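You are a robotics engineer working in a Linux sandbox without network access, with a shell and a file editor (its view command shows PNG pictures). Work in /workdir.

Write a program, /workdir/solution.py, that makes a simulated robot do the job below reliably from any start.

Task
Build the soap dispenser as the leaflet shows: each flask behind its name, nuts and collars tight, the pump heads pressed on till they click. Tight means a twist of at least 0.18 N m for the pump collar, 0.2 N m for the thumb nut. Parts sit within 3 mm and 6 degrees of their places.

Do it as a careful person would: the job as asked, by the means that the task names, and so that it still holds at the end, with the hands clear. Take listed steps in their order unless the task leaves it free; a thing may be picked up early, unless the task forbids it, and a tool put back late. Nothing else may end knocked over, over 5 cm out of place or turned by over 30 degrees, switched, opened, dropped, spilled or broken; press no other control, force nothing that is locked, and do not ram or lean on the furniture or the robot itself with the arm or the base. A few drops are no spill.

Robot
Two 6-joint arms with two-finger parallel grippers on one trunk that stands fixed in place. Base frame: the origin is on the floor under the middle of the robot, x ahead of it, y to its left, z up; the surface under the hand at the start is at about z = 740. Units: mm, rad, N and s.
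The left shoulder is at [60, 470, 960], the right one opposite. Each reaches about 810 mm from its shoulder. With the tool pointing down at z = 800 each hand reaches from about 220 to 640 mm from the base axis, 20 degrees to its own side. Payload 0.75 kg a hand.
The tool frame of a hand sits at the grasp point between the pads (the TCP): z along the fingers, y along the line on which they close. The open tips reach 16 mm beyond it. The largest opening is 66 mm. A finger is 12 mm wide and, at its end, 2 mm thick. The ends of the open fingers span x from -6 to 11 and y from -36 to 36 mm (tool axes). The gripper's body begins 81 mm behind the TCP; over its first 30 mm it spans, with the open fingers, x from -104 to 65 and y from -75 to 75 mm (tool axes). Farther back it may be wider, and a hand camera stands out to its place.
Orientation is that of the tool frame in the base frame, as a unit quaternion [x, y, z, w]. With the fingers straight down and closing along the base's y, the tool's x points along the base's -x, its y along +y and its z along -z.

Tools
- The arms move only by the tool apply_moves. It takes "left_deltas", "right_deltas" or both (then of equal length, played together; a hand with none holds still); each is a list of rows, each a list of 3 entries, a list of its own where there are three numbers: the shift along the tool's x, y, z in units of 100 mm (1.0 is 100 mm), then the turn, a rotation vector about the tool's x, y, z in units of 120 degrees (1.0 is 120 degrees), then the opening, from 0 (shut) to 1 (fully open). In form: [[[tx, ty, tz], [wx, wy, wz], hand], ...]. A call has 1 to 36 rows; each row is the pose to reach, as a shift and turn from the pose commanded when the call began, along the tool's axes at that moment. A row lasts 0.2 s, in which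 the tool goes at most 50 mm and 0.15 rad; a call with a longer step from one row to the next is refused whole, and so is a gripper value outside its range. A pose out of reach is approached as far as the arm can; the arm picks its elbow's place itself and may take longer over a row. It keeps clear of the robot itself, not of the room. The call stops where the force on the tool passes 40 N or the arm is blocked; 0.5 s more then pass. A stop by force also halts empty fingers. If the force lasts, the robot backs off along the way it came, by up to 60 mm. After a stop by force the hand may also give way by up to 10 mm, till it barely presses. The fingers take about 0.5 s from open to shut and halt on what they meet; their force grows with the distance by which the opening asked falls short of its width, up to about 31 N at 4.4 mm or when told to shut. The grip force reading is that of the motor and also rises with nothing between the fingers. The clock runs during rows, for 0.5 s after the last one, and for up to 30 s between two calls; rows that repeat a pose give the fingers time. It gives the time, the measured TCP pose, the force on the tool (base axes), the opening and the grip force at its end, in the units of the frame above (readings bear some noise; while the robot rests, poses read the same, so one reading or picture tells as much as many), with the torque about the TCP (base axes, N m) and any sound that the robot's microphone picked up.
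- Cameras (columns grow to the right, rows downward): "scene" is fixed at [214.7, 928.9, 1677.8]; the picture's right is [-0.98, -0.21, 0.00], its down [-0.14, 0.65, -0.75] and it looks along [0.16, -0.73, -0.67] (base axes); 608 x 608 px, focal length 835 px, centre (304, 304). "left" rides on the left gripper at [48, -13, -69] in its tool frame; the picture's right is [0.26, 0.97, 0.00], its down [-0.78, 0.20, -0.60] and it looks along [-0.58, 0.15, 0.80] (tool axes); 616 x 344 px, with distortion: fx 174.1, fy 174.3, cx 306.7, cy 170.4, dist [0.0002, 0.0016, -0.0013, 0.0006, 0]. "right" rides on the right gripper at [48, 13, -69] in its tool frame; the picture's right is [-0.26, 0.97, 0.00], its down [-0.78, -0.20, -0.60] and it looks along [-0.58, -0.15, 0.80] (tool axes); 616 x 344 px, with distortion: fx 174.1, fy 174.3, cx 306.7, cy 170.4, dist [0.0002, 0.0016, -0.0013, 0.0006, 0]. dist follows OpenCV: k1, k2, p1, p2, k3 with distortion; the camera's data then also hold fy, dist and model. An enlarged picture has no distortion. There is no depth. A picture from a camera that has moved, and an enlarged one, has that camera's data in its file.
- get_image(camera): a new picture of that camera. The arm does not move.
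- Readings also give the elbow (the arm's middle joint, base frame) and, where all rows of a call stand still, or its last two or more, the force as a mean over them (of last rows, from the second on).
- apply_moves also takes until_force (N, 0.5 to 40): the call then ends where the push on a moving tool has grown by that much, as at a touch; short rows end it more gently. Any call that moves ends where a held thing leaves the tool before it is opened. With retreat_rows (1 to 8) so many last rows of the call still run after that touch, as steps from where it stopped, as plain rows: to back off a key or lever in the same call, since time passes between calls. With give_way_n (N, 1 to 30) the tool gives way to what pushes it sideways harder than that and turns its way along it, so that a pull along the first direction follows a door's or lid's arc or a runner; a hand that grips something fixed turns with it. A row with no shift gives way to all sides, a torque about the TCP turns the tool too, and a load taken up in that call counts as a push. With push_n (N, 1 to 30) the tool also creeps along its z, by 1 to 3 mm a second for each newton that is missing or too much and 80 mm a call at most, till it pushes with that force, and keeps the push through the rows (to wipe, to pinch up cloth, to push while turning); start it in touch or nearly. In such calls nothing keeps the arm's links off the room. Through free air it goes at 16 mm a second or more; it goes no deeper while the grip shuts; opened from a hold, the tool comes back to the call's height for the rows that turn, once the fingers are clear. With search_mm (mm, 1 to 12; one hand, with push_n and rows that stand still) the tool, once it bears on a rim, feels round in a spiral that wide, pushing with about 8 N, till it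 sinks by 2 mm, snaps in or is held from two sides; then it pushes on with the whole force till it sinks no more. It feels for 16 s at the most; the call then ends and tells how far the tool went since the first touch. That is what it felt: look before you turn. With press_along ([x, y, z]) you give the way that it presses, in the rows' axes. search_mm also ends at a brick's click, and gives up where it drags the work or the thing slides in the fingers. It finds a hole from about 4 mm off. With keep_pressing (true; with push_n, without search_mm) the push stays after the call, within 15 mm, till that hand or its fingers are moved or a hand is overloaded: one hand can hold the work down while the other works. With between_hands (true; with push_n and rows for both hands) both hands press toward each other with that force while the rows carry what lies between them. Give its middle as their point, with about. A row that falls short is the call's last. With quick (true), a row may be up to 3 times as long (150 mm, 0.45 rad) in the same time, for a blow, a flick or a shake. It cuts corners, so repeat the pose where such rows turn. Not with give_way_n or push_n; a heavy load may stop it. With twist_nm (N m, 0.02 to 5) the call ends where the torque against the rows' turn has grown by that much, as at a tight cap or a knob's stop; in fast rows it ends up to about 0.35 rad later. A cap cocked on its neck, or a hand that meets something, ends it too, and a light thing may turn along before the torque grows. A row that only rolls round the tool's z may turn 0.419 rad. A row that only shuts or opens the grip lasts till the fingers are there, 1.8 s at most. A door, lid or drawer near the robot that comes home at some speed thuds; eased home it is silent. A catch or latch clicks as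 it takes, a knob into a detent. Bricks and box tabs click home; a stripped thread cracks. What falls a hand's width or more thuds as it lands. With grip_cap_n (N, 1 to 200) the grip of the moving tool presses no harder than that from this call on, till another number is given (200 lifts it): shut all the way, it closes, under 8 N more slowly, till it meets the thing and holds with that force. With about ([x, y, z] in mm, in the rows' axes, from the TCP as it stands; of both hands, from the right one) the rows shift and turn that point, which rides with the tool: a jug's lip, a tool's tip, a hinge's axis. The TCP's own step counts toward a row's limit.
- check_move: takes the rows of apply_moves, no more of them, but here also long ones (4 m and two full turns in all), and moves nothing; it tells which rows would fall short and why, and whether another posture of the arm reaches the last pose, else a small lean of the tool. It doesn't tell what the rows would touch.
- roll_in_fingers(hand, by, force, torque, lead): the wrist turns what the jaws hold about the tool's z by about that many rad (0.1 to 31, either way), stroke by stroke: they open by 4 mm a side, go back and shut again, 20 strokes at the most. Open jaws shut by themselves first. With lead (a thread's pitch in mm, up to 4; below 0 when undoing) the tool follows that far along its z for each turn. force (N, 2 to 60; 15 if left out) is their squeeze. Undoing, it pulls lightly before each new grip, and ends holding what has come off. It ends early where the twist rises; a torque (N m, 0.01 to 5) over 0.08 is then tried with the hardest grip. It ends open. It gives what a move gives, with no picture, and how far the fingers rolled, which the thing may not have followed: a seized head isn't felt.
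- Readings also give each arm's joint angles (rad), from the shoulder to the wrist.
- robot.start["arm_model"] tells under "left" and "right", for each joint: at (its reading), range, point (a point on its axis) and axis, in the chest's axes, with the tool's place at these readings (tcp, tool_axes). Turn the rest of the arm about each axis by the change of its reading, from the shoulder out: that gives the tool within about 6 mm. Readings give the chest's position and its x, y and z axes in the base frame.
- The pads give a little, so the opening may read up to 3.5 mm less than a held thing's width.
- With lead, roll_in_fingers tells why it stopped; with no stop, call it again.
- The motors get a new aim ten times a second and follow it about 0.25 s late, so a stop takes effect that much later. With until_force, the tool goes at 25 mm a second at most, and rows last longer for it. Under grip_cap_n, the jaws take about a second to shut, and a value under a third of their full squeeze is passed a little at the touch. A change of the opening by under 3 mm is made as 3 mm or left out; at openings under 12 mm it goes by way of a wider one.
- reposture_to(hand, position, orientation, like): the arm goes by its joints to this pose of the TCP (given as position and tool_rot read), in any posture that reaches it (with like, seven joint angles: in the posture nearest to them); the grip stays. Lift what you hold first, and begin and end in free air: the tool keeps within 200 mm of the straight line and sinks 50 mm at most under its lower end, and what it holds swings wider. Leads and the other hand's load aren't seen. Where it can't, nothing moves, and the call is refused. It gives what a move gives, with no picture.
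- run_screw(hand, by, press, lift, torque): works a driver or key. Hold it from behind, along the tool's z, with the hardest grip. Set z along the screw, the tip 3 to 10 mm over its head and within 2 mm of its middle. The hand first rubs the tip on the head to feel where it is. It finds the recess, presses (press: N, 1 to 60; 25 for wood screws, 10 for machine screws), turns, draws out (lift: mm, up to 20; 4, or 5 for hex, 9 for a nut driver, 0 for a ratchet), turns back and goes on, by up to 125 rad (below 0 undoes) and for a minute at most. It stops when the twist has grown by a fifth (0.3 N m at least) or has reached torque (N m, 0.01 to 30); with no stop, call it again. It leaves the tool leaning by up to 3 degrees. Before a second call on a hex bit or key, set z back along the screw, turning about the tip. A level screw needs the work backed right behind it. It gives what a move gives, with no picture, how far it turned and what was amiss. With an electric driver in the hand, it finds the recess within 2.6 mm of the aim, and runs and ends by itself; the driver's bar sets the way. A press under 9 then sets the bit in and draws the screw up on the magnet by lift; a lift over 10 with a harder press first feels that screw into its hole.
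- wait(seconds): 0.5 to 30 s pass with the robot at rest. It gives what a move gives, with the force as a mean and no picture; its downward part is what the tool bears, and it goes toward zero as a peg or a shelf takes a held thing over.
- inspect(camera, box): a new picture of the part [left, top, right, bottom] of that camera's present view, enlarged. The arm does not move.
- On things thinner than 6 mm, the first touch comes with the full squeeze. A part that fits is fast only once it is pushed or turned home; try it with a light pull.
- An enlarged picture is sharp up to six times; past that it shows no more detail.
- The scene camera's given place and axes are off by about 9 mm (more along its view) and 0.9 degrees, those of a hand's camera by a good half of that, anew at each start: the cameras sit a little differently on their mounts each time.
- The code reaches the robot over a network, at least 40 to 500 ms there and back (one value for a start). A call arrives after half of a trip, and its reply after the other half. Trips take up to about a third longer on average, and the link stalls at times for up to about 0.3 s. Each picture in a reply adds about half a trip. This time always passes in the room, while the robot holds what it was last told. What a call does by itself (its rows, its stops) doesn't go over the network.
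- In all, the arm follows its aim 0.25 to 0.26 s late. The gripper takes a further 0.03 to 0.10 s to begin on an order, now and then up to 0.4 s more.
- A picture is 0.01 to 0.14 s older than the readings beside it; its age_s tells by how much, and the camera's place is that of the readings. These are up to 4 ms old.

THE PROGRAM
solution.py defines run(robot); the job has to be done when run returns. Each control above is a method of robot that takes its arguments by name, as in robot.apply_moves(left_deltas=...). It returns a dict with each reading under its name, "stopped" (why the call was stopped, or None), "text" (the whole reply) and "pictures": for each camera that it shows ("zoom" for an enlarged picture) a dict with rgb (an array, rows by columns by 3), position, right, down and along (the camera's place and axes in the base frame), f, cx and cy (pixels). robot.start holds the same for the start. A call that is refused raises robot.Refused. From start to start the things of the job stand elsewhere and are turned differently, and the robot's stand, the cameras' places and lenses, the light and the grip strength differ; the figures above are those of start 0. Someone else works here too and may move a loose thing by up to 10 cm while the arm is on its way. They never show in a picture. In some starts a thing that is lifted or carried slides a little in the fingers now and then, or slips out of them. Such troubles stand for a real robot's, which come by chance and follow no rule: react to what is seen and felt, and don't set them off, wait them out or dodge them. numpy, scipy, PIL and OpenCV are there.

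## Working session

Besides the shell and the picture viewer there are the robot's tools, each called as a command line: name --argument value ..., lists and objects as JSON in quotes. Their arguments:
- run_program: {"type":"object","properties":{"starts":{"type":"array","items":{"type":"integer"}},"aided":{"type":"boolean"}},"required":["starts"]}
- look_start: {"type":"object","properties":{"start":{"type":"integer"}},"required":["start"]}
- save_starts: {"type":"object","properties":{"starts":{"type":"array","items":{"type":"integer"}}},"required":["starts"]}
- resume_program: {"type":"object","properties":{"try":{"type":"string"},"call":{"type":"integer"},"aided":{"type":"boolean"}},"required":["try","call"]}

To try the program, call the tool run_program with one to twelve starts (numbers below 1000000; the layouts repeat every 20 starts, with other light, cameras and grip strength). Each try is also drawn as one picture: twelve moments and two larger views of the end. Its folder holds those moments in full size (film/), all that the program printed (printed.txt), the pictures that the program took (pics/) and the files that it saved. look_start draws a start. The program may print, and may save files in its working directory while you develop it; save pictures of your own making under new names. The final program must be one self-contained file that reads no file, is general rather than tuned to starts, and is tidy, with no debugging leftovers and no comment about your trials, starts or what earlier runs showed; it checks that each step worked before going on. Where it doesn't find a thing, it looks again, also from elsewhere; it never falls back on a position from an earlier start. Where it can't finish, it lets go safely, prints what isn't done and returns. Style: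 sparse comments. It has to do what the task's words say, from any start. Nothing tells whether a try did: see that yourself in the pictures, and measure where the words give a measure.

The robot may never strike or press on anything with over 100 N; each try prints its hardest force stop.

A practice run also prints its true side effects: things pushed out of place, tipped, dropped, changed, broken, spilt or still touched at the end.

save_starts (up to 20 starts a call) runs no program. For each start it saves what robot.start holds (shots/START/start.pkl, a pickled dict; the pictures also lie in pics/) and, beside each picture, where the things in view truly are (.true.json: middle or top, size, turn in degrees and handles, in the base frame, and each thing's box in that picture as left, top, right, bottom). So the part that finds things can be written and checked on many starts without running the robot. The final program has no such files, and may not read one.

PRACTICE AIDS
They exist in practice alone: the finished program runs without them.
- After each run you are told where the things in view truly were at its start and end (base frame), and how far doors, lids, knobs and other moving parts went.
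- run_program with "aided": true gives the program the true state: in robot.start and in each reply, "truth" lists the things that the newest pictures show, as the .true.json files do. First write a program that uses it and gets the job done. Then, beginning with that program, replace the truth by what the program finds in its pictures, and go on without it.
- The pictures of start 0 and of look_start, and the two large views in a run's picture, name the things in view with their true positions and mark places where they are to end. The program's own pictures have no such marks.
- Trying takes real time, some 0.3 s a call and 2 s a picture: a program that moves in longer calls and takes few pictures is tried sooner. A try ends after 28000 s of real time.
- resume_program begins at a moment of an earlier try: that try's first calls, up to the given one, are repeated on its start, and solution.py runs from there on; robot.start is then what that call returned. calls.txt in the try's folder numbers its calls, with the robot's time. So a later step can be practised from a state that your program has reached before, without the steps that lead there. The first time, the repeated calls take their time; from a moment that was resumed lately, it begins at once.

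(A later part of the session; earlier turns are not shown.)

```bash
cd /workdir && cat src/50_scene.py
```

```text
# Seeing the board

FINE = (2.5, 1.5, 1.0, 0.6, 0.4)
COARSE = (6, 5, 4, 3, 2) + FINE
SCATTER = np.random.default_rng(0).normal(size=(600, 6))

# Ranges of lightness, red over green and green over blue, as logarithms relative to the board.
TONES = {'shampoo flask': ((-1.6, -0.7, 0.25), (0.4, -0.15, 1.3)),
         'body wash flask': ((-1.6, 0.33, 0.35), (0.4, 0.9, 1.5)),
         'lotion flask': ((-0.45, 0.02, -0.03), (1.2, 0.2, 0.18)),
         'nut': ((-1.0, 0.0, 0.14), (1.5, 0.45, 1.3)),
         'tray': ((-2.0, -0.03, -0.12), (-0.2, 0.2, 0.1)),
         'head': ((-2.0, -0.06, -0.12), (-0.12, 0.2, 0.1)),
         'yoke': ((-0.4, -0.02, -0.12), (1.5, 0.2, 0.1)),
         'collar': ((-1.0, -0.08, -0.15), (1.5, 0.18, 0.14)),
         'insert': ((-0.6, -0.05, -0.08), (1.5, 0.22, 0.2))}
PERIODS = {'tray': np.pi, 'yoke': np.pi, 'flask': np.pi / 2, 'head': 2 * np.pi}

# How a toppled part lies: its turn about x, then about its own axis, in degrees.
TOPPLED = {'flask': [(90, 0)], 'insert': [(85, 0)], 'collar': [(90, 0), (180, 0)],
           'head': [(76, 18), (-76, -18), (90, 0), (180, 0)]}


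class Fixture:
    """The stand, or something fixed to the board."""

    def __init__(self, shape):
        self.shape, self.T, self.placed, self.landmark = shape, np.eye(4), shape is BASE, True


class Thing:
    """A part of the kit. T is None while it is held or not found; a landmark sits at a known place."""

    def __init__(self, kind, name=None, T=None):
        self.kind, self.name, self.T = kind, name or kind, T
        self.placed, self.landmark, self.origin = False, T is not None, T
        self.missed, self.lost_at = False, None
        self.shape, self.period = SHAPES[kind], PERIODS.get(kind)
        self.skin = self.shape.skin(3.0)
        self.middle, self.top = self.skin[:, 2].mean() * UP, self.skin[:, 2].max() * UP
        self.radius = norm(self.skin[:, :2], axis=1).max()
        self.core = np.random.default_rng(0).choice(self.middle + 0.7 * (self.skin - self.middle), 40, replace=False)
        self.lies = [np.eye(4)]
        for angles in TOPPLED.get(kind, ()):
            T = pose(R=Rotation.from_euler('XZ', rad(angles)).as_matrix()) @ pose(-self.middle)
            self.lies.append(raised(T, -apply(T, self.skin)[:, 2].min()))

    def forget(self):
        self.T, self.landmark = None, False

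    def miss(self):
        """Forgets a thing that could not be taken; from the second time on it is sought as if it had fallen."""
        self.missed, self.lost_at = True, self.T[:2, 3] if self.missed else None
        self.forget()

    def settle(self, T, height):
        """Stands the thing upright under where its top was seen."""
        self.T = upright(*apply(T, self.top)[:2], height, yaw_of(T))

    def likeness(self, tones, view, candidates, scale=1.0):
        """The share of the thing that has its colour, at each pose in the camera's frame."""
        low, high = TONES[self.name]
        like = np.all((tones > low) & (tones < high), axis=2)
        uv = view.project(apply(candidates, self.middle + scale * (self.core - self.middle)))
        ok = view.inside(uv, 0)
        u, v = np.moveaxis(np.where(ok[..., None], uv + 0.5, 0).astype(int), 2, 0)
        return (like[v, u] & ok).mean(1)


class Relief:
    """The height of what stands at each place."""
    CELL, CORNER, SIZE = 1.5, np.array([-420.0, -540.0]), (440, 720)

    def __init__(self, skins):
        points = np.vstack(skins)
        tops = np.zeros(self.SIZE, np.float32)
        np.maximum.at(tops, self.cells(points), points[:, 2])
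        self.tops = {0: cv2.morphologyEx(tops, cv2.MORPH_CLOSE, np.ones((5, 5), np.uint8))}

    def cells(self, points):
        index = np.round((points[..., :2] - self.CORNER) / self.CELL).astype(int)
        return tuple(index[..., k].clip(0, self.SIZE[k] - 1) for k in (0, 1))

    def height(self, points, margin):
        """The highest top within margin of each point."""
        if margin not in self.tops:
            size = 2 * round(margin / self.CELL) + 1
            self.tops[margin] = cv2.dilate(self.tops[0], cv2.getStructuringElement(cv2.MORPH_ELLIPSE, (size, size)))
        return self.tops[margin][self.cells(points)]


def best_fit(views, shape, T, others, frame, spread, enough=0.82):
    """Fits from T and from the likeliest poses round it, until one fit finds enough edges."""
    spread = spread if np.ndim(spread) == 2 else np.diag(np.square(spread))
    best = fit(views, shape, T, others, frame, spread, FINE)
    if best.share < enough:
        candidates = frame @ twist(SCATTER @ np.linalg.cholesky(spread).T) @ inv(frame) @ T
        score = sum(rate(view, shape, T, others, candidates, 1.3 if view.f < 260 else 2.5) for view in views)
        for C in candidates[np.argsort(-score)[:3]]:
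            best = max(best, fit(views, shape, C, others, frame, spread, FINE[1:], T), key=lambda seen: seen.share)
    return best


def fit_lengthwise(views, shape, T, others, frame, spread, enough):
    """Fits a long thing, whose sides also fit where it lies well off along them."""
    best = best_fit(views, shape, T, others, frame, spread, enough)
    slid = [fit(views, shape, C, others, C, [0.01, 1, 0.01, 1e-4, 1e-4, 1e-4], FINE[2:])
            for C in best.T @ upright(0, span(45, 2), 0)]
    tried = [(inv(T) @ best.T)[1, 3]]
    for option in sorted(slid, key=lambda seen: -seen.merit):
        y = (inv(T) @ option.T)[1, 3]
        if len(tried) < 4 and np.abs(y - tried).min() > 2.5:
            tried.append(y)
            other = best_fit(views, shape, T @ pose((0, y, 0)), others, frame, spread, enough)
            if other.merit > 1.1 * best.merit and other.share > best.share + 0.025:
                best = other
    return best


def search(views, shape, T, others, offsets, tries, reaches):
    """Fits from the likeliest of many poses far round T."""
    candidates = T @ twist(offsets)
    score, fits = rate(views[0], shape, T, others, candidates, 2.5), []
    for _ in range(tries):
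        C = candidates[score.argmax()]
        fits.append(fit(views, shape, C, others, np.eye(4), [25, 25, 25, 0.07, 0.07, 0.07], reaches))
        score[norm(candidates[:, :3, 3] - C[:3, 3], axis=1) < 2.5 * reaches[0]] = -1
    return max(fits, key=lambda seen: seen.share)


def calibrate_mount(arm, view):
    """Finds where the camera sits on the hand from the fingers in its picture."""
    shape, T = fingers(arm.width), inv(arm.mount)
    rough = search([view], shape, T, [], grid(*[span(24, 2)] * 3, [0], [0], [0]), 6, COARSE[3:]).T
    return fit([view], shape, rough, [], np.eye(4), [5, 5, 5, 0.02, 0.02, 0.02], FINE, pose(rough[:3, 3], T[:3, :3]))


class Scene:
    def __init__(self):
        self.stand, self.rack, self.board = Fixture(BASE), Fixture(RACK), Fixture(BOARD)
        self.things = [Thing('tray'), *[Thing('flask', name) for name in FLASKS], Thing('yoke', T=YOKE_REST),
                       *[Thing('insert', T=T) for T in RACK_PLACES],
                       *[Thing(kind) for kind in 2 * ['nut'] + 3 * ['head'] + 3 * ['collar']]]

    def standing(self, but=()):
        return [thing for thing in self.things if thing.T is not None and thing not in but]

    def loose(self, name):
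        return [thing for thing in self.things if thing.name == name and not thing.placed]

    def holders(self, thing):
        """The free places that are made to hold such a thing."""
        places = [self.board.T @ T for T in {'yoke': [YOKE_REST], 'insert': RACK_PLACES}.get(thing.kind, ())]
        if thing.kind == 'insert':
            places += [upright(0, y, INSERT_SEAT) for y in POCKETS]
        taken = [other.T for other in self.standing() if other.kind == thing.kind]
        return [T for T in places if all(norm((T - U)[:3, 3]) > 15 for U in taken)]

    def relief(self, but=()):
        fixed = [BASE_SKIN, apply(self.board.T, BOARD_SKIN)]
        return Relief(fixed + [apply(thing.T, thing.skin) for thing in self.standing(but)])

    def landmarks(self):
        return [self.stand, self.rack, self.board] + [thing for thing in self.things if thing.landmark]

    def blockers(self, arm, sought):
        """What may hide the sought things from the arm's camera."""
        to_camera, hand = inv(arm.camera), inv(arm.mount)
        others = [(fingers(arm.width), hand, 1.0)]
        if arm.held and arm.held not in sought:
            others.append((arm.held.shape, hand @ arm.load, 1.0))
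        return others + [(other.shape, to_camera @ other.T, -0.25 if other.landmark else 0.5)
                         for other in [self.stand, self.rack] + self.standing() if other not in sought]

    @staticmethod
    def noise(arm, seen):
        """The covariance of a sighting, in the hand's frame."""
        R, p = arm.mount[:3, :3], arm.mount[:3, 3]
        to_hand = np.block([[R, np.cross(p, R.T).T], [np.zeros((3, 3)), R]])
        return to_hand @ (4 * seen.cov + np.diag([0.15] * 3 + [0.001] * 3) ** 2) @ to_hand.T

    def take_in(self, arm, seen, on_stand=True):
        """Refines the calibration; where that shifts the board, what lies on it goes along."""
        calibration = arm.calibration
        calibration.update(arm.q, inv(arm.mount @ seen.T), self.noise(arm, seen), on_stand)
        motion = calibration.board(calibration.state) @ inv(self.board.T)
        for thing in [self.board, self.rack] + [thing for thing in self.standing() if not on_plate(thing.T)]:
            thing.T = motion @ thing.T

    def locate(self, arm, views):
        """Searches the pictures for the board with the stand, wherever it is."""
        marks = self.landmarks()
        offsets = grid(span(140, 7), span(160, 7), [0], [0], [0], span(rad(16), rad(4)))
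        group = Group([(mark.shape, mark.T) for mark in marks])
        return search(views, group, inv(arm.camera), self.blockers(arm, marks), offsets, 6, COARSE)

    def sight(self, arm, views, marks):
        """Fits landmarks near where they are expected and, if that works, refines the calibration."""
        group, on_stand = Group([(mark.shape, mark.T) for mark in marks]), self.stand in marks
        T, others = inv(arm.camera), self.blockers(arm, marks)
        spread = 2 * arm.calibration.spread(arm.q, on_stand) + np.diag([0.7, 0.7, 0.7, 0.002, 0.002, 0.002]) ** 2
        seen = best_fit(views, group, T, others, inv(arm.mount), spread)
        seen = fit(views, group, seen.T, others, np.eye(4), [4, 4, 4, 0.015, 0.015, 0.015], FINE[-2:], T)
        if on_stand and arm.calibration.loose and seen.share < 0.72 and seen.count > 40:
            offsets = grid(span(30, 3), span(30, 3), [0], [0], [0], span(rad(8), rad(2)))
            afar = search(views, group, T, others, offsets, 2, COARSE[3:])
            level = lean_of(arm.camera @ afar.T) < 0.025 and abs(apply(arm.camera @ afar.T, PIVOT)[2] - PIVOT[2]) < 4
            if level and afar.share > max(seen.share + 0.08, 0.65) and afar.count > 120:
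                arm.calibration.loosen(10)
                self.take_in(arm, afar)
                return True
        miss = untwist(arm.mount @ seen.T @ arm.hand)
        if miss @ inv(spread + self.noise(arm, seen)) @ miss < 16:
            good = seen.count > 80 and seen.share > 0.62 or seen.count > 35 and seen.share > 0.8
        else:
            good = seen.count > 150 and seen.share > 0.82
        if good:
            self.take_in(arm, seen, on_stand)
        return good

    def sight_each(self, arm, views):
        """Sights the board and then the stand; tells whether the stand was found."""
        arm.calibration.loosen(0.3)
        self.sight(arm, views, [mark for mark in self.landmarks() if not mark.placed])
        return self.sight(arm, views, [mark for mark in self.landmarks() if mark.placed])

    def match(self, arm, views, thing, T, frame, spread):
        """Fits a thing near T. All poses, the fit's too, are in the stand's frame."""
        to_camera, others = inv(arm.camera), self.blockers(arm, [thing])
        method = fit_lengthwise if thing.radius > 50 and (thing is arm.held or not on_plate(T)) else best_fit
        seen = method(views, thing.shape, to_camera @ T, others, to_camera @ frame, spread, 0.88)
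        seen.T = arm.camera @ seen.T
        return seen

    def match_resting(self, arm, views, thing, T, shift=3.0, height=1.2, lean=0.004):
        if lean_of(T) > 0.15:
            return self.match(arm, views, thing, T, pose(apply(T, thing.middle)), [shift, shift, 2, 0.06, 0.06, 0.06])
        turn = 0.15 if thing.kind == 'head' else 0.7 * shift / thing.radius if thing.period else 0.001
        return self.match(arm, views, thing, T, pose(T[:3, 3]), [shift, shift, height, lean, lean, turn])

    def match_fallen(self, arm, thing, T):
        """Fits a thing that lies only roughly like T."""
        size = min(norm(thing.skin - thing.middle, axis=1).max(), 60)
        view, to_camera = arm.picture(apply(T, thing.skin), 8 + 0.3 * size), inv(arm.camera)
        others, spread = self.blockers(arm, [thing]), np.array(2 * [2 + 0.12 * size] + [5, 0.2, 0.2, 0.2])
        for scale, blur in ((1, 7), (0.6, 5), (0.35, 3.5), (0.2, 2.5)):
            poses = about(apply(T, thing.middle), twist(scale * spread * SCATTER)) @ T
            T = poses[rate(view, thing.shape, to_camera @ T, others, to_camera @ poses, blur).argmax()]
        frame, spread = pose(apply(T, thing.middle)), [3, 3, 3, 0.08, 0.08, 0.08]
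        fits = [self.match(arm, [view], thing, T, frame, spread)]
        if thing.kind in ('flask', 'yoke') and 0.55 < fits[0].share < 0.9:
            # The upper face of a long thing also fits where the thing is rolled about it.
            T = fits[0].T
            axis, face = (T[:3, 2], 22 * UP) if thing.kind == 'flask' else (T[:3, 1], 0)
            rolls = about(apply(T, thing.middle) + face, twist(np.outer(span(0.6, 0.15), np.r_[0, 0, 0, axis])))
            fits += [self.match(arm, [view], thing, roll @ T, frame, spread) for roll in rolls]
        return max(fits, key=lambda seen: seen.merit)

    def bears(self, thing, T):
        """Whether the thing would rest in a holder or on something at T, neither afloat nor sunk in."""
        if any(norm(apply(T - holder, thing.middle)) < 10 for holder in self.holders(thing)):
            return True
        points = apply(T, thing.skin)
        gaps = points[:, 2] - np.maximum(floor_at(*points[:, :2].T), self.relief([thing]).height(points, 0))
        return gaps.min() < 7 and np.mean(gaps < -7) < 0.15

    def visible(self, arm, view, points):
        X = apply(inv(arm.camera), points)
        shown = view.inside(view.project(X)) & (X[:, 2] > 30)
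        shown[shown] = ~fingers(arm.width).hides(arm.mount[:3, 3], apply(arm.mount, X[shown]), 1.0)
        return shown

    def tones(self, arm, view):
        board = apply(self.board.T, grid(np.arange(-235, 70, 10), span(330, 10), [BOARD_TOP]))
        uv = view.project(apply(inv(arm.camera), board[self.visible(arm, view, board)])).astype(int)
        level = np.log(view.tone - 37)
        level -= np.median(level[uv[:, 1], uv[:, 0]] if len(uv) > 20 else level.reshape(-1, 3), axis=0)
        return np.dstack([level.mean(2), level[..., 0] - level[..., 1], level[..., 1] - level[..., 2]])

    def floor(self, thing):
        """Points on the board and the table at which the thing could stand."""
        step = 3.0 if thing.radius < 20 else 4.0
        spots = grid(np.arange(-280, 120, step), span(420, step))
        spots = apply(self.board.T, np.c_[spots, floor_at(*spots.T)])
        return spots[(self.relief([thing]).height(spots, 6) < BOARD_TOP) | under_rack(spots, 12)]

    def ground(self, thing, middle, reach):
        """Points round the middle onto which the thing may have fallen."""
        spots = middle[:2] + grid(span(reach, 3.5), span(reach, 3.5))
        flat = self.relief([other for other in self.things if other.kind not in ('tray', 'yoke')]).height(spots, 0)
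        spots = np.c_[spots, np.maximum(floor_at(*spots.T), flat * (flat < 785))]
        return spots[self.relief([thing]).height(spots, 0) <= spots[:, 2]]

    def candidates(self, arm, view, thing, spots, lie=np.eye(4), bulk=0.0):
        """The likeliest poses of the thing in this lie: in a holder or on one of the spots.

        bulk is the weight given to its colour filling the whole outline.
        """
        to_camera, tones = inv(arm.camera), self.tones(arm, view)
        holders = [] if lean_of(lie) else self.holders(thing)
        distinct = [T for T in holders if self.visible(arm, view, apply(T, thing.core)).mean() > 0.5]
        if thing.kind == 'insert' and not lean_of(lie):
            return distinct
        radius = norm(apply(lie, thing.skin)[:, :2], axis=1).max()
        period = 2 * np.pi if abs(lie[2, 2]) < 0.5 else thing.period
        shapes = [thing.shape] + [HOLES] * (thing.kind == 'yoke')
        spots, found = spots[self.visible(arm, view, spots + apply(lie, thing.middle))], []
        for yaw in np.arange(0, period, 7 / radius) if period else [0.0]:
            poses = upright(*spots.T, yaw) @ lie
            like = thing.likeness(tones, view, to_camera @ poses)
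            poses, like = poses[like > 0.45], like[like > 0.45]
            cells = np.unique(np.round(poses[:, :2, 3] / 90), axis=0, return_inverse=True)[1].ravel()
            for cell in np.unique(cells):
                here = np.flatnonzero(cells == cell)
                C = to_camera @ poses[here]
                score = sum(rate(view, shape, C[len(C) // 2], [], C, 1.3, 90) for shape in shapes) + 0.1 * like[here]
                if bulk:
                    score += bulk * thing.likeness(tones, view, C, 1.35)
                found += [(score[k], poses[here[k]]) for k in np.argsort(-score)[:12]]
        for _, T in sorted(found, key=lambda entry: -entry[0]):
            if len(distinct) < 4 and all(np.abs(apply(T, thing.core) - apply(U, thing.core)).max() > 9 for U in distinct):
                distinct.append(T)
        return distinct
```

```bash
cd /workdir && cat src/40_arm.py; cat w/e9.py w/xc.py | head -80; cat w/dv.py | head -120
```

```text
# Arms

UPPER_ARM, ELBOW_OFFSET, FOREARM, TOOL = 300.0, 59.55, 300.0, 199.75
LOW_LIMITS = np.array([-2.9, -1.6, 0.5, -2.8, 0.22, -2.9])
HIGH_LIMITS = np.array([2.9, 1.16, 2.7, 2.8, 2.1, 2.9])
STIFFNESS = 1000 * np.array([100, 220, 230, 50, 85, 15])
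HAND_IN_TOOL = twist([2.7, -0.1, 0.5, 0, rad(-0.35), 0])
FULL_WIDTH = 66.0
PIVOT = (0, 0, 800)


def aim(point, azimuth, tilt, anchor=(0, 0, 0)):
    """The hand with anchor at point, its fingers tilted from straight down toward azimuth."""
    return pose(point, rot_z(azimuth) @ rot_y(np.pi - tilt)) @ pose(-np.asarray(anchor, float))


def way_out(H):
    """The shift that a hand at the rack has to make before it can rise."""
    tips = H[..., :3, 3] + 16 * H[..., :3, 2]
    return np.multiply.outer(-(tips[..., 0] + 15) * under_rack(tips, 32), (1, 0, 0))


class Chain:
    """An arm's kinematics in the robot's base frame."""

    def __init__(self, side):
        self.sign = 1 if side == 'right' else -1
        self.shoulder = np.array([60.0, -470.0 * self.sign, 960.0])

    def forward(self, q):
        R = rot_z(self.sign * q[0]) @ rot_y(q[1])
        wrist = self.shoulder + R @ (ELBOW_OFFSET, 0, UPPER_ARM) + R @ rot_y(q[2]) @ (0, 0, FOREARM)
        R = R @ rot_y(q[2]) @ rot_z(self.sign * q[3]) @ rot_y(q[4]) @ rot_z(self.sign * q[5])
        return pose(wrist + TOOL * R[:, 2], R)

    def inverse(self, T):
        """The joints for one pose or many; a pose out of reach gives a straight elbow."""
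        x, y, z = np.moveaxis(T[..., :3, 3] - TOOL * T[..., :3, 2] - self.shoulder, -1, 0)
        upper, slant = np.hypot(UPPER_ARM, ELBOW_OFFSET), np.arctan2(ELBOW_OFFSET, UPPER_ARM)
        bend = np.arccos(np.clip((x * x + y * y + z * z - upper ** 2 - FOREARM ** 2) / (2 * upper * FOREARM), -1, 1))
        waist = np.arctan2(y, x)
        lift = np.arctan2(np.hypot(x, y), z) - np.arctan2(FOREARM * np.sin(bend), upper + FOREARM * np.cos(bend))
        forearm = Rotation.from_euler('ZY', np.stack([waist, lift + bend], -1)).as_matrix()
        M = np.swapaxes(forearm, -1, -2) @ T[..., :3, :3]
        return np.stack([self.sign * waist, lift - slant, bend + slant,
                         self.sign * np.arctan2(M[..., 1, 2], M[..., 0, 2]), np.arccos(M[..., 2, 2].clip(-1, 1)),
                         self.sign * np.arctan2(M[..., 2, 1], -M[..., 2, 0])], -1)


class Calibration:
    """Kalman filter for where the hand truly is, given the joint readings.

    Its state: the board's pose, lasting joint offsets, joint errors that hold only nearby, and the
    board's shift and turn under the stand, which may slide on it.
    """
    NEARBY = rad([0.08, 0.1, 0.1, 0.25, 0.25, 0.25])

    def __init__(self, chain, board):
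        self.chain, self.start, self.last = chain, inv(board), np.zeros(6)
        self.state = np.zeros(21)
        self.cov = np.diag(np.r_[40, 40, 3, rad([0.4, 0.4, 6, 1.5, 1.5, 1.5, 2.5, 2.5, 2.5]), self.NEARBY, 0, 0, 0] ** 2)

    @staticmethod
    def board(state):
        return pose((*state[18:20], 0), rot_z(state[20]))

    def base(self, state):
        return self.board(state) @ about(PIVOT, twist(state[:6])) @ self.start

    def hand(self, q, state=None):
        state = self.state if state is None else state
        return self.base(state) @ self.chain.forward(q + state[6:12] + state[12:18]) @ HAND_IN_TOOL

    def joints(self, H):
        tool = inv(self.base(self.state)) @ H @ inv(HAND_IN_TOOL)
        return self.chain.inverse(tool) - self.state[6:12] - self.state[12:18]

    def loosen(self, shift):
        """Allows for the stand having slid by about that much, and the board by less."""
        k = [18, 19, 20, 0, 1, 5]
        self.cov[k, k] += (shift / np.array([1, 1, 120, 3, 3, 900])) ** 2

    @property
    def loose(self):
        return self.cov[18, 18] + self.cov[19, 19] > 2.5

    def adopt(self, other):
        """Takes over what the other arm knows of the stand's sliding."""
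        if other.state[18:].any():
            self.state[18:] = other.state[18:]
            self.loosen(1.5)

    def slopes(self, q, state, H, on_stand):
        """How far the hand lies from H, and how that changes with the state."""
        free, back = np.r_[np.ones(18), np.full(3, on_stand)], inv(H)
        state = np.where(free, state, self.state)
        miss = untwist(back @ self.hand(q, state))
        return miss, np.array([untwist(back @ self.hand(q, state + d)) - miss for d in 1e-5 * np.diag(free)]).T / 1e-5

    def carried(self, q):
        """The state and its covariance after a move to q."""
        moved = np.abs(q - self.last).max()
        kept = 0.9 * np.exp(-moved / 0.5) if moved else 1.0
        fade, renewed = np.ones(21), np.zeros(21)
        fade[12:18], renewed[12:18] = kept, (1 - kept ** 2) * self.NEARBY ** 2
        return self.state * fade, self.cov * np.outer(fade, fade) + np.diag(renewed)

    def spread(self, q, on_stand):
        """The covariance of the hand's pose against the stand or the board, in the hand's frame."""
        J = self.slopes(q, self.state, self.hand(q), on_stand)[1]
        return J @ self.carried(q)[1] @ J.T

    def update(self, q, H, cov, on_stand):
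        """Takes in a hand pose seen against the stand or the board."""
        before, P = self.carried(q)
        state = before
        for _ in range(3):
            miss, J = self.slopes(q, state, H, on_stand)
            gain = P @ J.T @ inv(J @ P @ J.T + cov)
            state = before - gain @ (miss + J @ (before - state))
        kept = np.eye(21) - gain @ J
        self.state, self.cov, self.last = state, kept @ P @ kept.T + gain @ cov @ gain.T, q.copy()


class Arm:
    """One arm. held is the thing in its fingers, load its pose in the hand's frame and grasps how it is handled."""

    def __init__(self, robot, side):
        self.robot, self.side, self.chain = robot, side, Chain(side)
        self.clicked = False
        self.note(robot.start)
        self.command, self.opening = self.q.copy(), FULL_WIDTH
        self.held = self.load = self.grasps = None
        self.calibration = Calibration(self.chain, pose((520, 40, 0)))
        self.size = np.array(robot.start['pictures'][side]['rgb'].shape[1::-1], float)
        self.lens = self.picture()
        self.mount = inv(self.chain.forward(self.q) @ HAND_IN_TOOL) @ self.lens.read

    def note(self, reply):
        self.reply = reply
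        T = pose(reply[self.side + '_position'], Rotation.from_quat(reply[self.side + '_tool_rot']).as_matrix())
        self.q = self.chain.inverse(T)
        self.width, self.push = reply[self.side + '_grip_width'], reply[self.side + '_ft_force'][2]
        heard = ' '.join(line for line in reply['text'].split('\n') if line.startswith('heard'))
        self.clicked |= 'snap' in heard or 'click' in heard

    @property
    def hand(self):
        return self.calibration.hand(self.q)

    @property
    def camera(self):
        return self.hand @ self.mount

    def play(self, path, openings=None, **options):
        """Runs a row for each set of joints, or several for a long step; False if a twist ended it."""
        poses, grips = [self.chain.forward(self.command)], []
        for q, self.opening in zip(path, openings or [self.opening] * len(path)):
            last, T = poses[-1], self.chain.forward(q)
            step = untwist(inv(last) @ T)
            n = int(max(norm(step[:3]) / 49, norm(step[3:]) / 0.147)) + 1
            poses += [blend(last, T, (k + 1) / n) for k in range(n)]
            grips += [float(self.opening / FULL_WIDTH)] * n
        for k in range(0, len(grips), 36):
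            steps = [untwist(inv(poses[k]) @ T) for T in poses[k + 1:k + 37]]
            rows = [[(s[:3] / 100).tolist(), (s[3:] / rad(120)).tolist(), grip] for s, grip in zip(steps, grips[k:])]
            self.note(self.robot.apply_moves(**{self.side + '_deltas': rows}, **options))
            if self.reply['stopped'] or 'out of reach' in self.reply['text']:
                self.command = self.q.copy()
                if 'torque grew' in self.reply['text']:
                    return False
                raise Trouble(f'the {self.side} arm was stopped: {self.reply["stopped"] or "out of reach"}')
        self.command = np.array(path[-1])
        return True

    def lead(self, q, heading):
        """What to command beyond q against friction and sag, for joints heading one way or the other."""
        wrist = apply(self.chain.forward(q), (0, 0, -TOOL))
        load = norm((wrist - self.chain.shoulder)[:2]) / 560
        return rad(heading * (0.22, 0.15 + 0.4 * load, 0.25, 0.05, 0.1, 0.35) - np.array([0, load - 0.45, -0.15, 0, 0.4, 0]))

    def rows(self, waypoints, speed=40.0, turn=0.12):
        """Commands that lead through the joint waypoints with at most this shift and turn a row."""
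        fine = np.vstack([np.linspace(a, b, 12)[1:] for a, b in zip([self.q, *waypoints], waypoints)])
        fine = np.vstack([self.q, fine])
        poses = [self.chain.forward(q) for q in fine]
        steps = np.array([untwist(inv(a) @ b) for a, b in zip(poses, poses[1:])])
        time = np.r_[0, np.cumsum(np.maximum(norm(steps[:, :3], axis=1) / speed, norm(steps[:, 3:], axis=1) / turn))]
        path = np.array([np.interp(np.linspace(0, time[-1], int(time[-1]) + 2), time, joint) for joint in fine.T]).T
        heading, rows = np.zeros(6), []
        for before, q in zip(path, path[1:]):
            heading = np.clip(heading + (q - before) / rad(0.25), -1, 1)
            rows.append(q + self.lead(q, heading))
        return rows

    def move(self, waypoints, speed=40.0, turn=0.12, trust=0.25):
        """Goes through free air. The robot's commanded pose strays from ours, as the miss at the end shows."""
        self.play(self.rows(waypoints, speed, turn))
        miss = (self.chain.forward(self.q) - self.chain.forward(waypoints[-1]))[:3, 3]
        self.command = self.chain.inverse(pose(trust * miss.clip(-8, 8)) @ self.chain.forward(self.command))

    def joints(self, H):
        """The joints for a hand pose, which is drawn toward the shoulder where it is out of reach."""
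        shoulder = apply(self.calibration.base(self.calibration.state), self.chain.shoulder)
        back = (shoulder - apply(H, (0, 0, -TOOL))) * (1, 1, 0)
        for step in range(0, 300, 3):
            q = self.calibration.joints(pose(step * back / norm(back)) @ H)
            if q[2] >= LOW_LIMITS[2]:
                break
        return q.clip(LOW_LIMITS, HIGH_LIMITS)

    def line(self, *poses):
        """Joint waypoints from just after the first hand pose straight through the others."""
        counts = [int(norm((B - A)[:3, 3]) / 25) + 1 for A, B in zip(poses, poses[1:])]
        return [self.joints(blend(A, B, (k + 1) / n)) for A, B, n in zip(poses, poses[1:], counts) for k in range(n)]

    def lift(self, height):
        low = raised(self.hand, 14)
        out = pose(way_out(low)) @ low
        self.move(self.line(self.hand, low, out, raised(out, height - 14)), 11)

    def arc(self, H, axis, angle, drift=np.zeros(3)):
        """Joint waypoints that swing hand pose H round an upright axis, which drifts meanwhile."""
        parts = np.linspace(0, 1, int(abs(angle) / 0.1) + 2)[1:]
        return [self.joints(about(axis, upright(*(s * drift), s * angle)) @ H) for s in parts]

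    def nudge(self, *motions):
        """Moves the command by each motion in turn; the arm follows such small steps most truly."""
        base, T = self.calibration.base(self.calibration.state), self.chain.forward(self.command)
        self.play([self.chain.inverse(inv(base) @ motion @ base @ T) for motion in motions])

    def shift(self, offset):
        self.nudge(pose(offset))

    def turn_to(self, H, point, down=0.0):
        """Turns the hand about the upright through a point of its frame until it heads like H."""
        for _ in range(5):
            miss = rotvec(H[:3, :3] @ self.hand[:3, :3].T)[2]
            if abs(miss) < rad(0.3):
                break
            self.nudge(about(apply(self.hand, point), upright(0, 0, -down, miss)))

    def strain(self, point, force):
        """How far the joints' command has to lead them to push with this force at a point of the hand."""
        moved = np.array([apply(self.calibration.hand(self.q + d), point) for d in 1e-5 * np.eye(6)])
        return (moved - apply(self.hand, point)) / 1e-5 @ force / STIFFNESS

    def outward(self):
        """The level direction from the shoulder to the hand."""
        d = (self.hand[:3, 3] - apply(self.calibration.base(self.calibration.state), self.chain.shoulder)) * (1, 1, 0)
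        return d / norm(d)

    def lower(self, point, goal, least, rim=0.0):
        """Lowers a point of the hand's frame toward the goal until it bears on something; gives its height.

        It lines up first, goes slowly where it may meet a rim, and ends at the height least at the latest.
        """
        error, idle = apply(self.hand, point) - goal, 0.0
        for step in range(60):
            height = error[2]
            if height < least or idle > 4 and (height < 2 or self.push > 4.6) or idle > 24 or self.push > 16:
                break
            down = np.clip(0.45 * (height - rim), 2.2, 12) if height > rim - 8 else np.clip(0.5 * height, 2.2, 7)
            if step < 3 and height > rim and norm(error[:2]) > 3:
                down = 0.0
            self.shift(np.r_[-0.65 * error[:2], -down])
            error = apply(self.hand, point) - goal
            idle = idle + down if height - error[2] < 0.2 * down else 0.0
        return error[2]

    def relax(self):
        """Commands the pose that the arm is in, so that it presses on nothing."""
        self.play([self.q + self.lead(self.q, np.array([0, 0.5, 0, 0, 0, 0]))])

    def grip(self, opening):
        self.play([self.command], [opening])

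    def picture(self, points=None, margin=8.0):
        """The whole view, or the part of it that shows the points."""
        low, high = np.zeros(2), self.size
        if points is not None:
            X = apply(inv(self.camera), points)
            uv, pad = self.lens.project(X), margin * self.lens.f / X[:, 2:].clip(40)
            a, b = np.clip((uv - pad).min(0), low, high), np.clip((uv + pad).max(0), low, high)
            size = high * np.clip(((b - a) / high).max(), 1 / 6, 1)
            low = np.clip((a + b - size) / 2, 0, high - size)
            high = low + size
        return View(self.robot.inspect(camera=self.side, box=[int(v) for v in np.r_[low, high]])['pictures']['zoom'])
# deliberate drops inside the normal job, to practise recovery
RNG=np.random.default_rng(int(time.time()*1e6)%2**31)
DROP={};_set=Worker.set_down;DV['cap']=1700
def set_down(self,move,hosts=()):
    A,th=move.arm,move.thing
    if not DROP.get(th.name) or DROP[th.name]=='late' and not move.direct: return _set(self,move,hosts)
    mode=DROP.pop(th.name);keep=Arm.play;w=min(A.grasps.opening+6,66)
    if mode=='late':
        self.travel(A,pose((-RNG.uniform(15,110),RNG.uniform(-30,30),A.grasps.clear+14))@move.target@inv(A.load));A.grip(w+4)
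        if not DV.get('second'): DV['second']=1;DROP[th.name]='late'
    elif mode=='flip':
        H=A.hand;p=apply(H,Grasps.TIPS);self.travel(A,aim((p[0],p[1],880),0,rad(RNG.uniform(-55,-20)),Grasps.TIPS));A.grip(w)
    else:
        def play(self,path,openings=None,**k):
            n=min(int(RNG.integers(1,6)),len(path)-1);return keep(self,path[:n+1],[0]*(n-1)+[w]*2)
        Arm.play=play
        try: self.travel(A,raised(move.target,A.grasps.clear+14)@inv(A.load))
        finally: Arm.play=keep
    print('DROPPED TEXT',th.name,v3((A.hand@A.load)[:3,3]));raise Trouble('dropped')
Worker.set_down=set_down
def expA(W):
    DROP.update({FLASKS[RNG.integers(3)]:1,'yoke':1});W.find_stand();W.set_tray();W.set_flasks();W.set_yoke()
    DROP['insert']=1;f=W.placed('flask')[0];W.put('insert',upright(*f.T[:2,3],INSERT_SEAT),f)
def expB(W):
    W.find_stand()
    for k,y in(('collar',130),('head',90),('collar',50),('head',0)):
        DROP[k]='flip'
        try: W.put(k,upright(-120,y,BOARD_TOP))
        except Trouble as t: print('STEP FAILED',k,t);W.back_off()
def expC(W):
    DROP.update({f:1 for f in FLASKS});W.find_stand();W.set_tray();W.set_flasks()
def expD(W):
    DROP.update({'yoke':'late'});W.find_stand();W.set_tray();W.set_flasks();W.set_yoke()
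def main(W):
    try: globals()['exp'+EXP[RNG.integers(len(EXP))]](W);W.clear_hands()
    except Trouble as t: print('STEP FAILED',t);W.give_up()
EXP='E';DV['cap']=1700
def expE(W):
    DROP['tray']=1;W.find_stand();W.set_tray();W.set_flasks();W.set_yoke();checkpoint(W,'set_flasks')
    jobs=[('insert',upright(*f.T[:2,3],INSERT_SEAT),f) for f in W.placed('flask')]
    jobs=[(k,upright(x,y,BOARD_TOP)) for k,x,y in(('collar',-120,100),('collar',-120,-20),('head',-170,40))]+jobs
    for j in jobs:
        DROP[j[0]]=1
        try: W.put(*j)
        except Trouble as t: print('STEP FAILED',j[0],t);W.back_off()
# development layer: logging, overlays, checkpoints
import pickle,time,base64,zlib,traceback
np.set_printoptions(precision=1,suppress=True,linewidth=200)
_p=print
DV=dict(n=0,clock=0,k=0,t0=time.time())
def print(*a): _p('[%d %.0fs]'%(DV['n'],DV['clock']),*a,file=open('out.txt','a'),flush=True)
def T6(T): return untwist(T)*[1,1,1,57.3,57.3,57.3]
def v3(x): return ' '.join('%.1f'%a for a in x)
class Counting:
    def __init__(s,r): s.r=r;s.start=r.start;s.Refused=r.Refused
    def __getattr__(s,name):
        f=getattr(s.r,name)
        def g(**k):
            t0=time.time();rep=f(**k);DV[name]=DV.get(name,0)+time.time()-t0;DV['n']+=1;DV['clock']=rep.get('clock',DV['clock'])
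            if DV['clock']>DV.get('cap',3200): raise RuntimeError('sim time cap')
            if 'truth' in rep: DV['truth']=rep['truth']
            t=rep.get('text','')
            if name!='inspect':
                open('calls.log','a').write('#%d %s %s\n%s\n'%(DV['n'],name,{a:(len(b) if 'deltas' in a else b) for a,b in k.items()},t))
            for l in t.split('\n'):
                if 'heard' in l or name!='inspect' and not l.startswith(('clock','left_','right_','chest')) and 'joints allow' not in l and l.strip(): print('   TEXT',l[:150])
            return rep
        return g
def overlay(view,shape,T,others,tag):
    im=(255*(view.rgb[:,:,::-1]/255.)**.7).astype('uint8').copy()
    P,D,n=seen_edges(shape,T,others)
    for u,v in np.round(view.outline(apply(T,P),D@T[:3,:3].T,n,4)[1]).astype(int): im[v,u:u+2]=(0,0,255)
    DV['k']+=1;cv2.imwrite('o%04d_%d_%s.jpg'%(DV['n'],DV['k']%10,tag),im,[1,85])
_match=Scene.match
def match(self,arm,views,thing,T,frame,spread):
    seen=_match(self,arm,views,thing,T,frame,spread)
    if DV.get('quiet'): seen.view=views[-1];views[-1].fields={}
    elif not DV.get('survey') or len(views)==1:
        print('  match',thing.name,'%.2f/%d'%(seen.share,seen.count),v3(T6(inv(frame)@seen.T@inv(T)@frame)),'@',v3(T[:3,3]))
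        overlay(views[-1],thing.shape,inv(arm.camera)@seen.T,self.blockers(arm,[thing]),thing.kind)
    return seen
Scene.match=match
_sight=Scene.sight;_noise=Scene.noise
def noise(arm,seen): DV['seen']=seen;return _noise(arm,seen)
Scene.noise=staticmethod(noise)
def sight(self,arm,views,marks):
    H=arm.hand;lo=arm.calibration.loose;g=_sight(self,arm,views,marks);s=DV['seen'];st=self.stand in marks;c=arm.calibration.state
    print('  sight',arm.side,g,'SB'[not st]+'L'*int(lo and st),'%.2f/%d'%(s.share,s.count),v3(apply(arm.hand,(0,0,30))-apply(H,(0,0,30))),'|',v3(T6(arm.hand@inv(H))[3:]),('| slid '+v3([c[18],c[19],deg(c[20])]))*st)
    if not g and st and s.count>60: overlay(views[0],Group([(m.shape,m.T) for m in marks]),s.T,self.blockers(arm,marks),'bad')
    return g
Scene.sight=sight
def trace(cls,name,before=None,after=None):
    f=getattr(cls,name);static=isinstance(cls.__dict__.get(name),staticmethod)
    def g(*a,**k):
        b=a if static else a[1:]
        if before: print(name,before(*b))
        r=f(*a,**k)
        if after: print(name,'->',r,after(*b))
        return r
    setattr(cls,name,staticmethod(g) if static else g)
def ft(A): return 'F %s T %s'%(v3(A.reply[A.side+'_ft_force']),A.reply[A.side+'_wrist_torque'])
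trace(Worker,'reach_for',lambda m:'%s %s cost %.1f direct %s tilt %.0f az %.0f at %s'%(m.thing.name,m.arm.side,m.cost,m.direct,deg(np.arctan2(*-(m.thing.T@m.grasp)[2,[0,2]])),deg(azimuth_of(m.thing.T@m.grasp)),v3(m.thing.T[:3,3])),
      lambda m:v3(apply(m.arm.hand,Grasps.TIPS)-apply(m.thing.T@m.grasp,Grasps.TIPS)))
trace(Worker,'take',None,lambda m:'width %.1f'%m.arm.width)
trace(Worker,'sits',None,lambda A,th,seat:'%s %s'%(th.name,'lost' if th.T is None else v3(T6(inv(seat)@th.T))))
trace(Worker,'press',None,lambda A:v3(T6(A.hand@A.load))+' '+ft(A))
trace(Worker,'back_off',lambda:'')
trace(Worker,'screw',None,lambda th,*a:th.name)
trace(Job,'put',lambda name,seat,*h:'%s %s ========'%(name,v3(seat[:3,3])))
_survey=Worker.survey
def survey(self,arm,spot,*a):
    print('survey',arm.side,spot);DV['survey']=1
    try: _survey(self,arm,spot,*a)
    finally: DV['survey']=0
Worker.survey=survey
_comb=Worker.comb
def comb(self,arm,thing,spot,*a):
    DV['quiet']=1
    try: r=_comb(self,arm,thing,spot,*a)
    finally: DV['quiet']=0
    print('comb',thing.name,arm.side,v3(spot),a[-1],' | '.join('%.2f/%d %s L%.0f'%(s.share,s.count,v3(apply(s.T,thing.middle)),deg(lean_of(s.T))) for s in r[:3]))
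    if r: overlay(r[0].view,thing.shape,inv(arm.camera)@r[0].T,self.scene.blockers(arm,[thing]),'comb')
    return r
Worker.comb=comb
_feel=Worker.feel_in;_nudge=Arm.nudge;_play=Arm.play
def nudge(self,*a):
    _nudge(self,*a)
    if DV.get('feel') is not None: DV['tr']+='|'+'w'*(len(a)>1)+v3(apply(self.hand,DV['feel'][1])-DV['feel'][0])+' f%.0f'%self.push
Arm.nudge=nudge
def play(self,*a,**k):
    a0=azimuth_of(self.hand);p0=apply(self.hand,Grasps.TIPS);r=_play(self,*a,**k)
    if 'twist_nm' in k: print('  stroke %.2f'%k['twist_nm'],r,'%.0f'%deg(wrap(a0-azimuth_of(self.hand))),'tips',v3(p0),'>',v3(apply(self.hand,Grasps.TIPS)-p0),ft(self),self.width)
    return r
Arm.play=play
trace(Worker,'put_back',lambda A:'TEXT')
_centre=Worker.centre_on
def centre_on(self,arm,hosts,target):
    T=_centre(self,arm,hosts,target);print('  centre',v3((T-target)[:2,3]));return T
Worker.centre_on=centre_on
def feel_in(self,arm,target,entry):
    p=apply(inv(arm.load),Grasps.TIPS)*(1,1,0) if arm.held.kind=='tray' else 70*UP*(arm.held.kind=='insert')
    print('  pose err',v3(T6(inv(target)@arm.hand@arm.load)),'az %.0f'%deg(azimuth_of(arm.hand)));DV['feel']=apply(target,p),apply(arm.load,p);DV['tr']='';r=None
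    try: r=_feel(self,arm,target,entry);return r
    finally: DV['feel']=None;print('  feel',arm.held.kind,r,DV['tr'],'rot',v3(T6(inv(target)@arm.hand@arm.load)[3:]))
Worker.feel_in=feel_in
def checkpoint(W,tag):
    th=W.scene.things;ix=lambda t:None if t is None else th.index(t)
    st=dict(n=DV['n'],things=[{k:v for k,v in t.__dict__.items() if k in('T','placed','landmark','origin')} for t in th],board=W.scene.board.T,active=W.active and W.active.side,seats={ix(t):T for t,T in W.seats.items()},tag=tag,
      arms=[dict({k:getattr(A,k) for k in('command','opening','load','size','mount','q','width','clicked','push')},held=ix(A.held),cal={k:getattr(A.calibration,k) for k in('start','last','state','cov')},lens=(A.lens.f,A.lens.centre)) for A in W.arms])
    pickle.dump(st,open('ck_%s.pkl'%tag,'wb'));print('CHECKPOINT',tag,DV['n'])
def worker(robot):
    robot=Counting(robot)
    if 'STATE' not in globals(): return Job(robot)
    st=pickle.loads(zlib.decompress(base64.b64decode(STATE)))
    st=min(st,key=lambda s:sum(np.abs(Chain(sd).forward(a['q'])[:3,3]-robot.start[sd+'_position']).max() for sd,a in zip(('left','right'),s['arms'])))
    W=Job.__new__(Job);W.scene=Scene();DV['n']=st['n'];W.arms=[];W.mishaps=Trouble,robot.Refused;DV['tag']=st['tag']
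    W.scene.board.T=W.scene.rack.T=st['board'];W.stand_seen=False
    W.seats={W.scene.things[i]:T for i,T in st['seats'].items()}
    for t,d in zip(W.scene.things,st['things']): t.__dict__.update(d)
    for side,d in zip(('left','right'),st['arms']):
        A=Arm.__new__(Arm);A.robot,A.side,A.chain=robot,side,Chain(side);A.__dict__.update(d)
        A.held=None if d['held'] is None else W.scene.things[d['held']]
        A.calibration=Calibration(A.chain,np.eye(4));A.calibration.__dict__.update(d['cal'])
        A.lens=View.__new__(View);A.lens.f,A.lens.centre=d['lens'];A.reply=robot.start;W.arms.append(A)
    W.left,W.right=W.arms;W.active=st['active'] and getattr(W,st['active']);return W
```

```bash
cd /workdir && cat src/20_parts.py; ls runs | tail -12
```

```text
TABLE_TOP, BOARD_TOP, PLATE_TOP, CRADLE_TOP = 740.0, 752.0, 764.0, 799.3
POST_TOP, STUD_TOP, NECK_TOP, INSERT_SEAT = 854.1, 872.1, 878.0, 777.9
BOARD_NEAR, BOARD_FAR, BOARD_SIDE = -240.3, 77.8, 338.8
POCKETS, STUDS, TRAY_X = (60.0, 0.0, -60.0), (110.1, -110.1), -59.05
FLASKS = ('shampoo flask', 'body wash flask', 'lotion flask')
YOKE_REST = upright(-205.3, 0, 764)
RACK_MIDDLE = -245.35
RACK_PLACES = [upright(34.9, RACK_MIDDLE + y, 755.6) for y in (55.05, 0, -55.05)]


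def floor_at(x, y):
    return np.where((x > BOARD_NEAR) & (x < BOARD_FAR) & (np.abs(y) < BOARD_SIDE), BOARD_TOP, TABLE_TOP)


def on_plate(T):
    return -90 < T[0, 3] < 39 and abs(T[1, 3]) < 125


def under_rack(points, reach=0.0):
    """Which points lie between the rack's legs, well below its bar and at most reach in front of it."""
    x, y, z = np.moveaxis(points, -1, 0)
    return (x > 17 - reach) & (np.abs(y - RACK_MIDDLE) < 58 + reach) & (z < 827)


def board_shape():
    s = Shape(4.0)
    s.box(BOARD_NEAR, BOARD_FAR, -BOARD_SIDE, BOARD_SIDE, TABLE_TOP, BOARD_TOP)
    return s


def blocks_shape():
    s = Shape(2.0)
    for y in (-85, 85):
        s.block(-229, -181.5, y - 5, y + 5, BOARD_TOP, PLATE_TOP)
    return s


def base_shape():
    s = Shape(2.0)
    s.box(-89.4, 38.4, -124.1, 124.1, BOARD_TOP, PLATE_TOP)
    for rail in ((-86.05, -81.3, -49.75, 49.75), (-36.8, -32.2, -49.75, 49.75),
                 (-80.0, -38.2, 86.3, 90.9), (-80.0, -38.2, -90.9, -86.3)):
        s.box(*rail, PLATE_TOP, 768.3)
    s.box(-26.5, 26.5, -89.9, 89.9, PLATE_TOP, CRADLE_TOP, solid=False)
    for m in (-1, 1):
        s.block(m * 23.05, m * 26.5, -89.9, 89.9, PLATE_TOP, CRADLE_TOP)
        s.block(-26.5, 26.5, m * 23.05, m * 36.95, PLATE_TOP, CRADLE_TOP)
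        s.block(-26.5, 26.5, m * 83.05, m * 89.9, PLATE_TOP, CRADLE_TOP)
    for y in POCKETS:
        for z in (PLATE_TOP, CRADLE_TOP):
            s.frame(-23.05, 23.05, y - 23.05, y + 23.05, z)
    for y in STUDS:
        s.cone(5.97, PLATE_TOP, 5.97, POST_TOP, 0, y)
        s.cone(2.97, POST_TOP, 2.97, STUD_TOP - 1.2, 0, y)
        for r, z in ((5.97, PLATE_TOP), (5.97, POST_TOP), (2.0, STUD_TOP)):
            s.ring(r, z, 0, y)
    return s


def rack_shape():
    s = Shape(2.0)
    s.box(17.2, 52.7, -330.15, -160.5, 850.8, 855.4)
    for y in (-330.15, -168.0):
        s.box(17.2, 52.7, y, y + 7.5, BOARD_TOP, 850.8)
    return s


def holes_shape():
    s = Shape(1.5)
    for y in POCKETS:
        s.ring(13.3, 5, 0, y)
    for y in STUDS:
        s.ring(3.9, 5, 0, y)
    return s


def yoke_shape():
    s = holes_shape()
    s.box(-20.7, 20.7, -122.8, 122.8, 0, 5)
    return s


def knurled_shape(radius, rim, bore, height, chamfer, underside=()):
    s = Shape(0.8)
    s.cone(radius, 1, radius, height - chamfer)
    s.cone(rim, 0, rim, height, outline=False)
    s.ring(rim, height)
    s.ring(bore, height)
    s.ring(radius, 0.5, face=-UP)
    for r in underside:
        s.ring(r, 0, face=UP)
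    return s


def head_shape():
    s = Shape(0.8)
    for cone in ((9.3, 0, 9.3, 12.9), (12.44, 12.9, 12.44, 19.8), (12.44, 19.8, 11.04, 22)):
        s.cone(*cone)
    for r, z in ((4.9, 0), (9.3, 0), (12.44, 12.9), (11.04, 22)):
        s.ring(r, z)
    s.box(-33.35, -10, -3.16, 3.16, 14.5, 20.6)
    return s


def insert_shape():
    s = Shape(1.0)
    for cone in ((2.87, 0, 2.87, 63.4), (2.87, 63.4, 7.87, 70.6), (7.87, 70.6, 7.87, 99.6),
                 (6.95, 101.7, 6.95, 118.9), (3.35, 119.6, 3.35, 130.3)):
        s.cone(*cone)
    s.cone(11.3, 99.6, 11.3, 101.7, outline=False)
    for r, z in ((11.3, 99.6), (11.3, 101.7), (6.95, 101.7), (6.5, 119.6), (2.66, 131)):
        s.ring(r, z)
    return s


def flask_shape():
    s = Shape(1.5)
    s.solid(np.r_[grid((-21.8, 21.8), (-19, 19), (0, 88.5)), grid((-19, 19), (-21.8, 21.8), (0, 88.5))])
    for x, y in grid((-18.8, 18.8), (-18.8, 18.8)):
        s.cone(3, 3, 3, 85.5, x, y, solid=False)
    s.frame(-21.1, 21.1, -21.1, 21.1, 0.7, 3)
    s.frame(-20.9, 20.9, -20.9, 20.9, 88.5, 3)
    s.cone(12, 92, 12, 114)
    s.ring(11.45, 114)
    s.ring(9.84, 114)
    for side in range(4):
        label = grid([21.82], (-17.6, 17.6), (44.5, 78.8))[[0, 1, 3, 2]] @ rot_z(side * np.pi / 2)
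        for k in range(4):
            s.line(label[k], label[k - 1])
    return s


def tray_shape():
    s = Shape(1.5)
    s.block(-20.3, 20.3, -84.3, 84.3, 1.1, 6.2)
    for m in (-1, 1):
        s.block(m * 18.45, m * 20.3, -84.3, 84.3, 1.1, 17.8)
        s.block(-20.3, 20.3, m * 82.45, m * 84.3, 1.1, 17.8)
    for inset, z, lip in ((0.7, 1.1, 0), (0.45, 17.7, 1), (2.55, 17.8, -1), (4.55, 6.2, 0)):
        s.frame(inset - 21, 21 - inset, inset - 85, 85 - inset, z, 3, lip)
    return s


def finger_shape(side):
    """The shut finger on one side, in the hand's frame: the tool's, but centred on the tips."""
    def inner(x, z):
        return np.array([x, side * 0.1 * (16 - z), z])

    def outer(x, y, z):
        return np.array([x, side * y, z])

    s = Shape(0.8)
    front, back, tip = inner(5.74, 16), inner(-4.3, 16), outer(5.74, 1.68, 16)
    heel, knuckle, palm, window = inner(-28.6, -52), outer(16.24, 24.9, -37), inner(16.5, -39), inner(-0.5, -1.7)
    s.solid([front, back, tip, heel, knuckle, palm, outer(-4.3, 1.68, 16), outer(-28.6, 24.9, -52),
             inner(10, -60), outer(10, 26, -60)])
    root = (17, -39), (22, -50), (22, -58), (16, -68), (16, -85), (-25, -85), (-28, -55)
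    s.solid([inner(x, z) for x, z in root] + [outer(x, 27, z) for x, z in root])
    for a, b, part in ((front, back, 1), (back, heel, 0.92), (tip, knuckle, 0.9), (front, palm, 0.9),
                       (window, inner(-18.6, -52), 1), (window, inner(6.04, -35), 1)):
        s.line(a, a + part * (b - a))
    return s


def palm_shape():
    s = Shape(1.0)
    s.block(-28, 26, -76, 76, -104, -80)
    s.block(-32, 26, -26, 26, -215, -104)
    s.block(-107, -32, -24, 24, -135, -92)
    s.solid([(x, y, z) for x, z in ((38, -75), (52, -63), (64, -78), (52, -90), (24, -92)) for y in (-23, 23)])
    return s


BOARD, BLOCKS, BASE, RACK, HOLES = board_shape(), blocks_shape(), base_shape(), rack_shape(), holes_shape()
SHAPES = {'tray': tray_shape(), 'flask': flask_shape(), 'yoke': yoke_shape(), 'head': head_shape(),
          'insert': insert_shape(), 'nut': knurled_shape(13.17, 12.68, 3.23, 13, 1),
          'collar': knurled_shape(16.7, 15.86, 7.46, 16, 2, (12.8, 16.0))}
LEAFLET_SKIN = grid(np.arange(125, 240, 3), span(300, 3), [1010])
BASE_SKIN, BOARD_SKIN = BASE.skin(3.0), np.vstack([RACK.skin(3.0), BLOCKS.skin(3.0), LEAFLET_SKIN])
FINGERS = {side: finger_shape(side) for side in (-1, 1)}
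FINGER_SKINS = {side: finger.skin(3.5) for side, finger in FINGERS.items()}
PALM_SKIN = palm_shape().skin(8.0)


def fingers(width):
    return Group([(finger, pose((0, side * width / 2, 0))) for side, finger in FINGERS.items()])


def hand_skin(width):
    return np.vstack([skin + (0, side * width / 2, 0) for side, skin in FINGER_SKINS.items()] + [PALM_SKIN])
039_start141
039_start142
039_start143
039_start144
040_start61
040_start63
040_start65
040_start67
040_start69
040_start72
040_start74
040_start76
```

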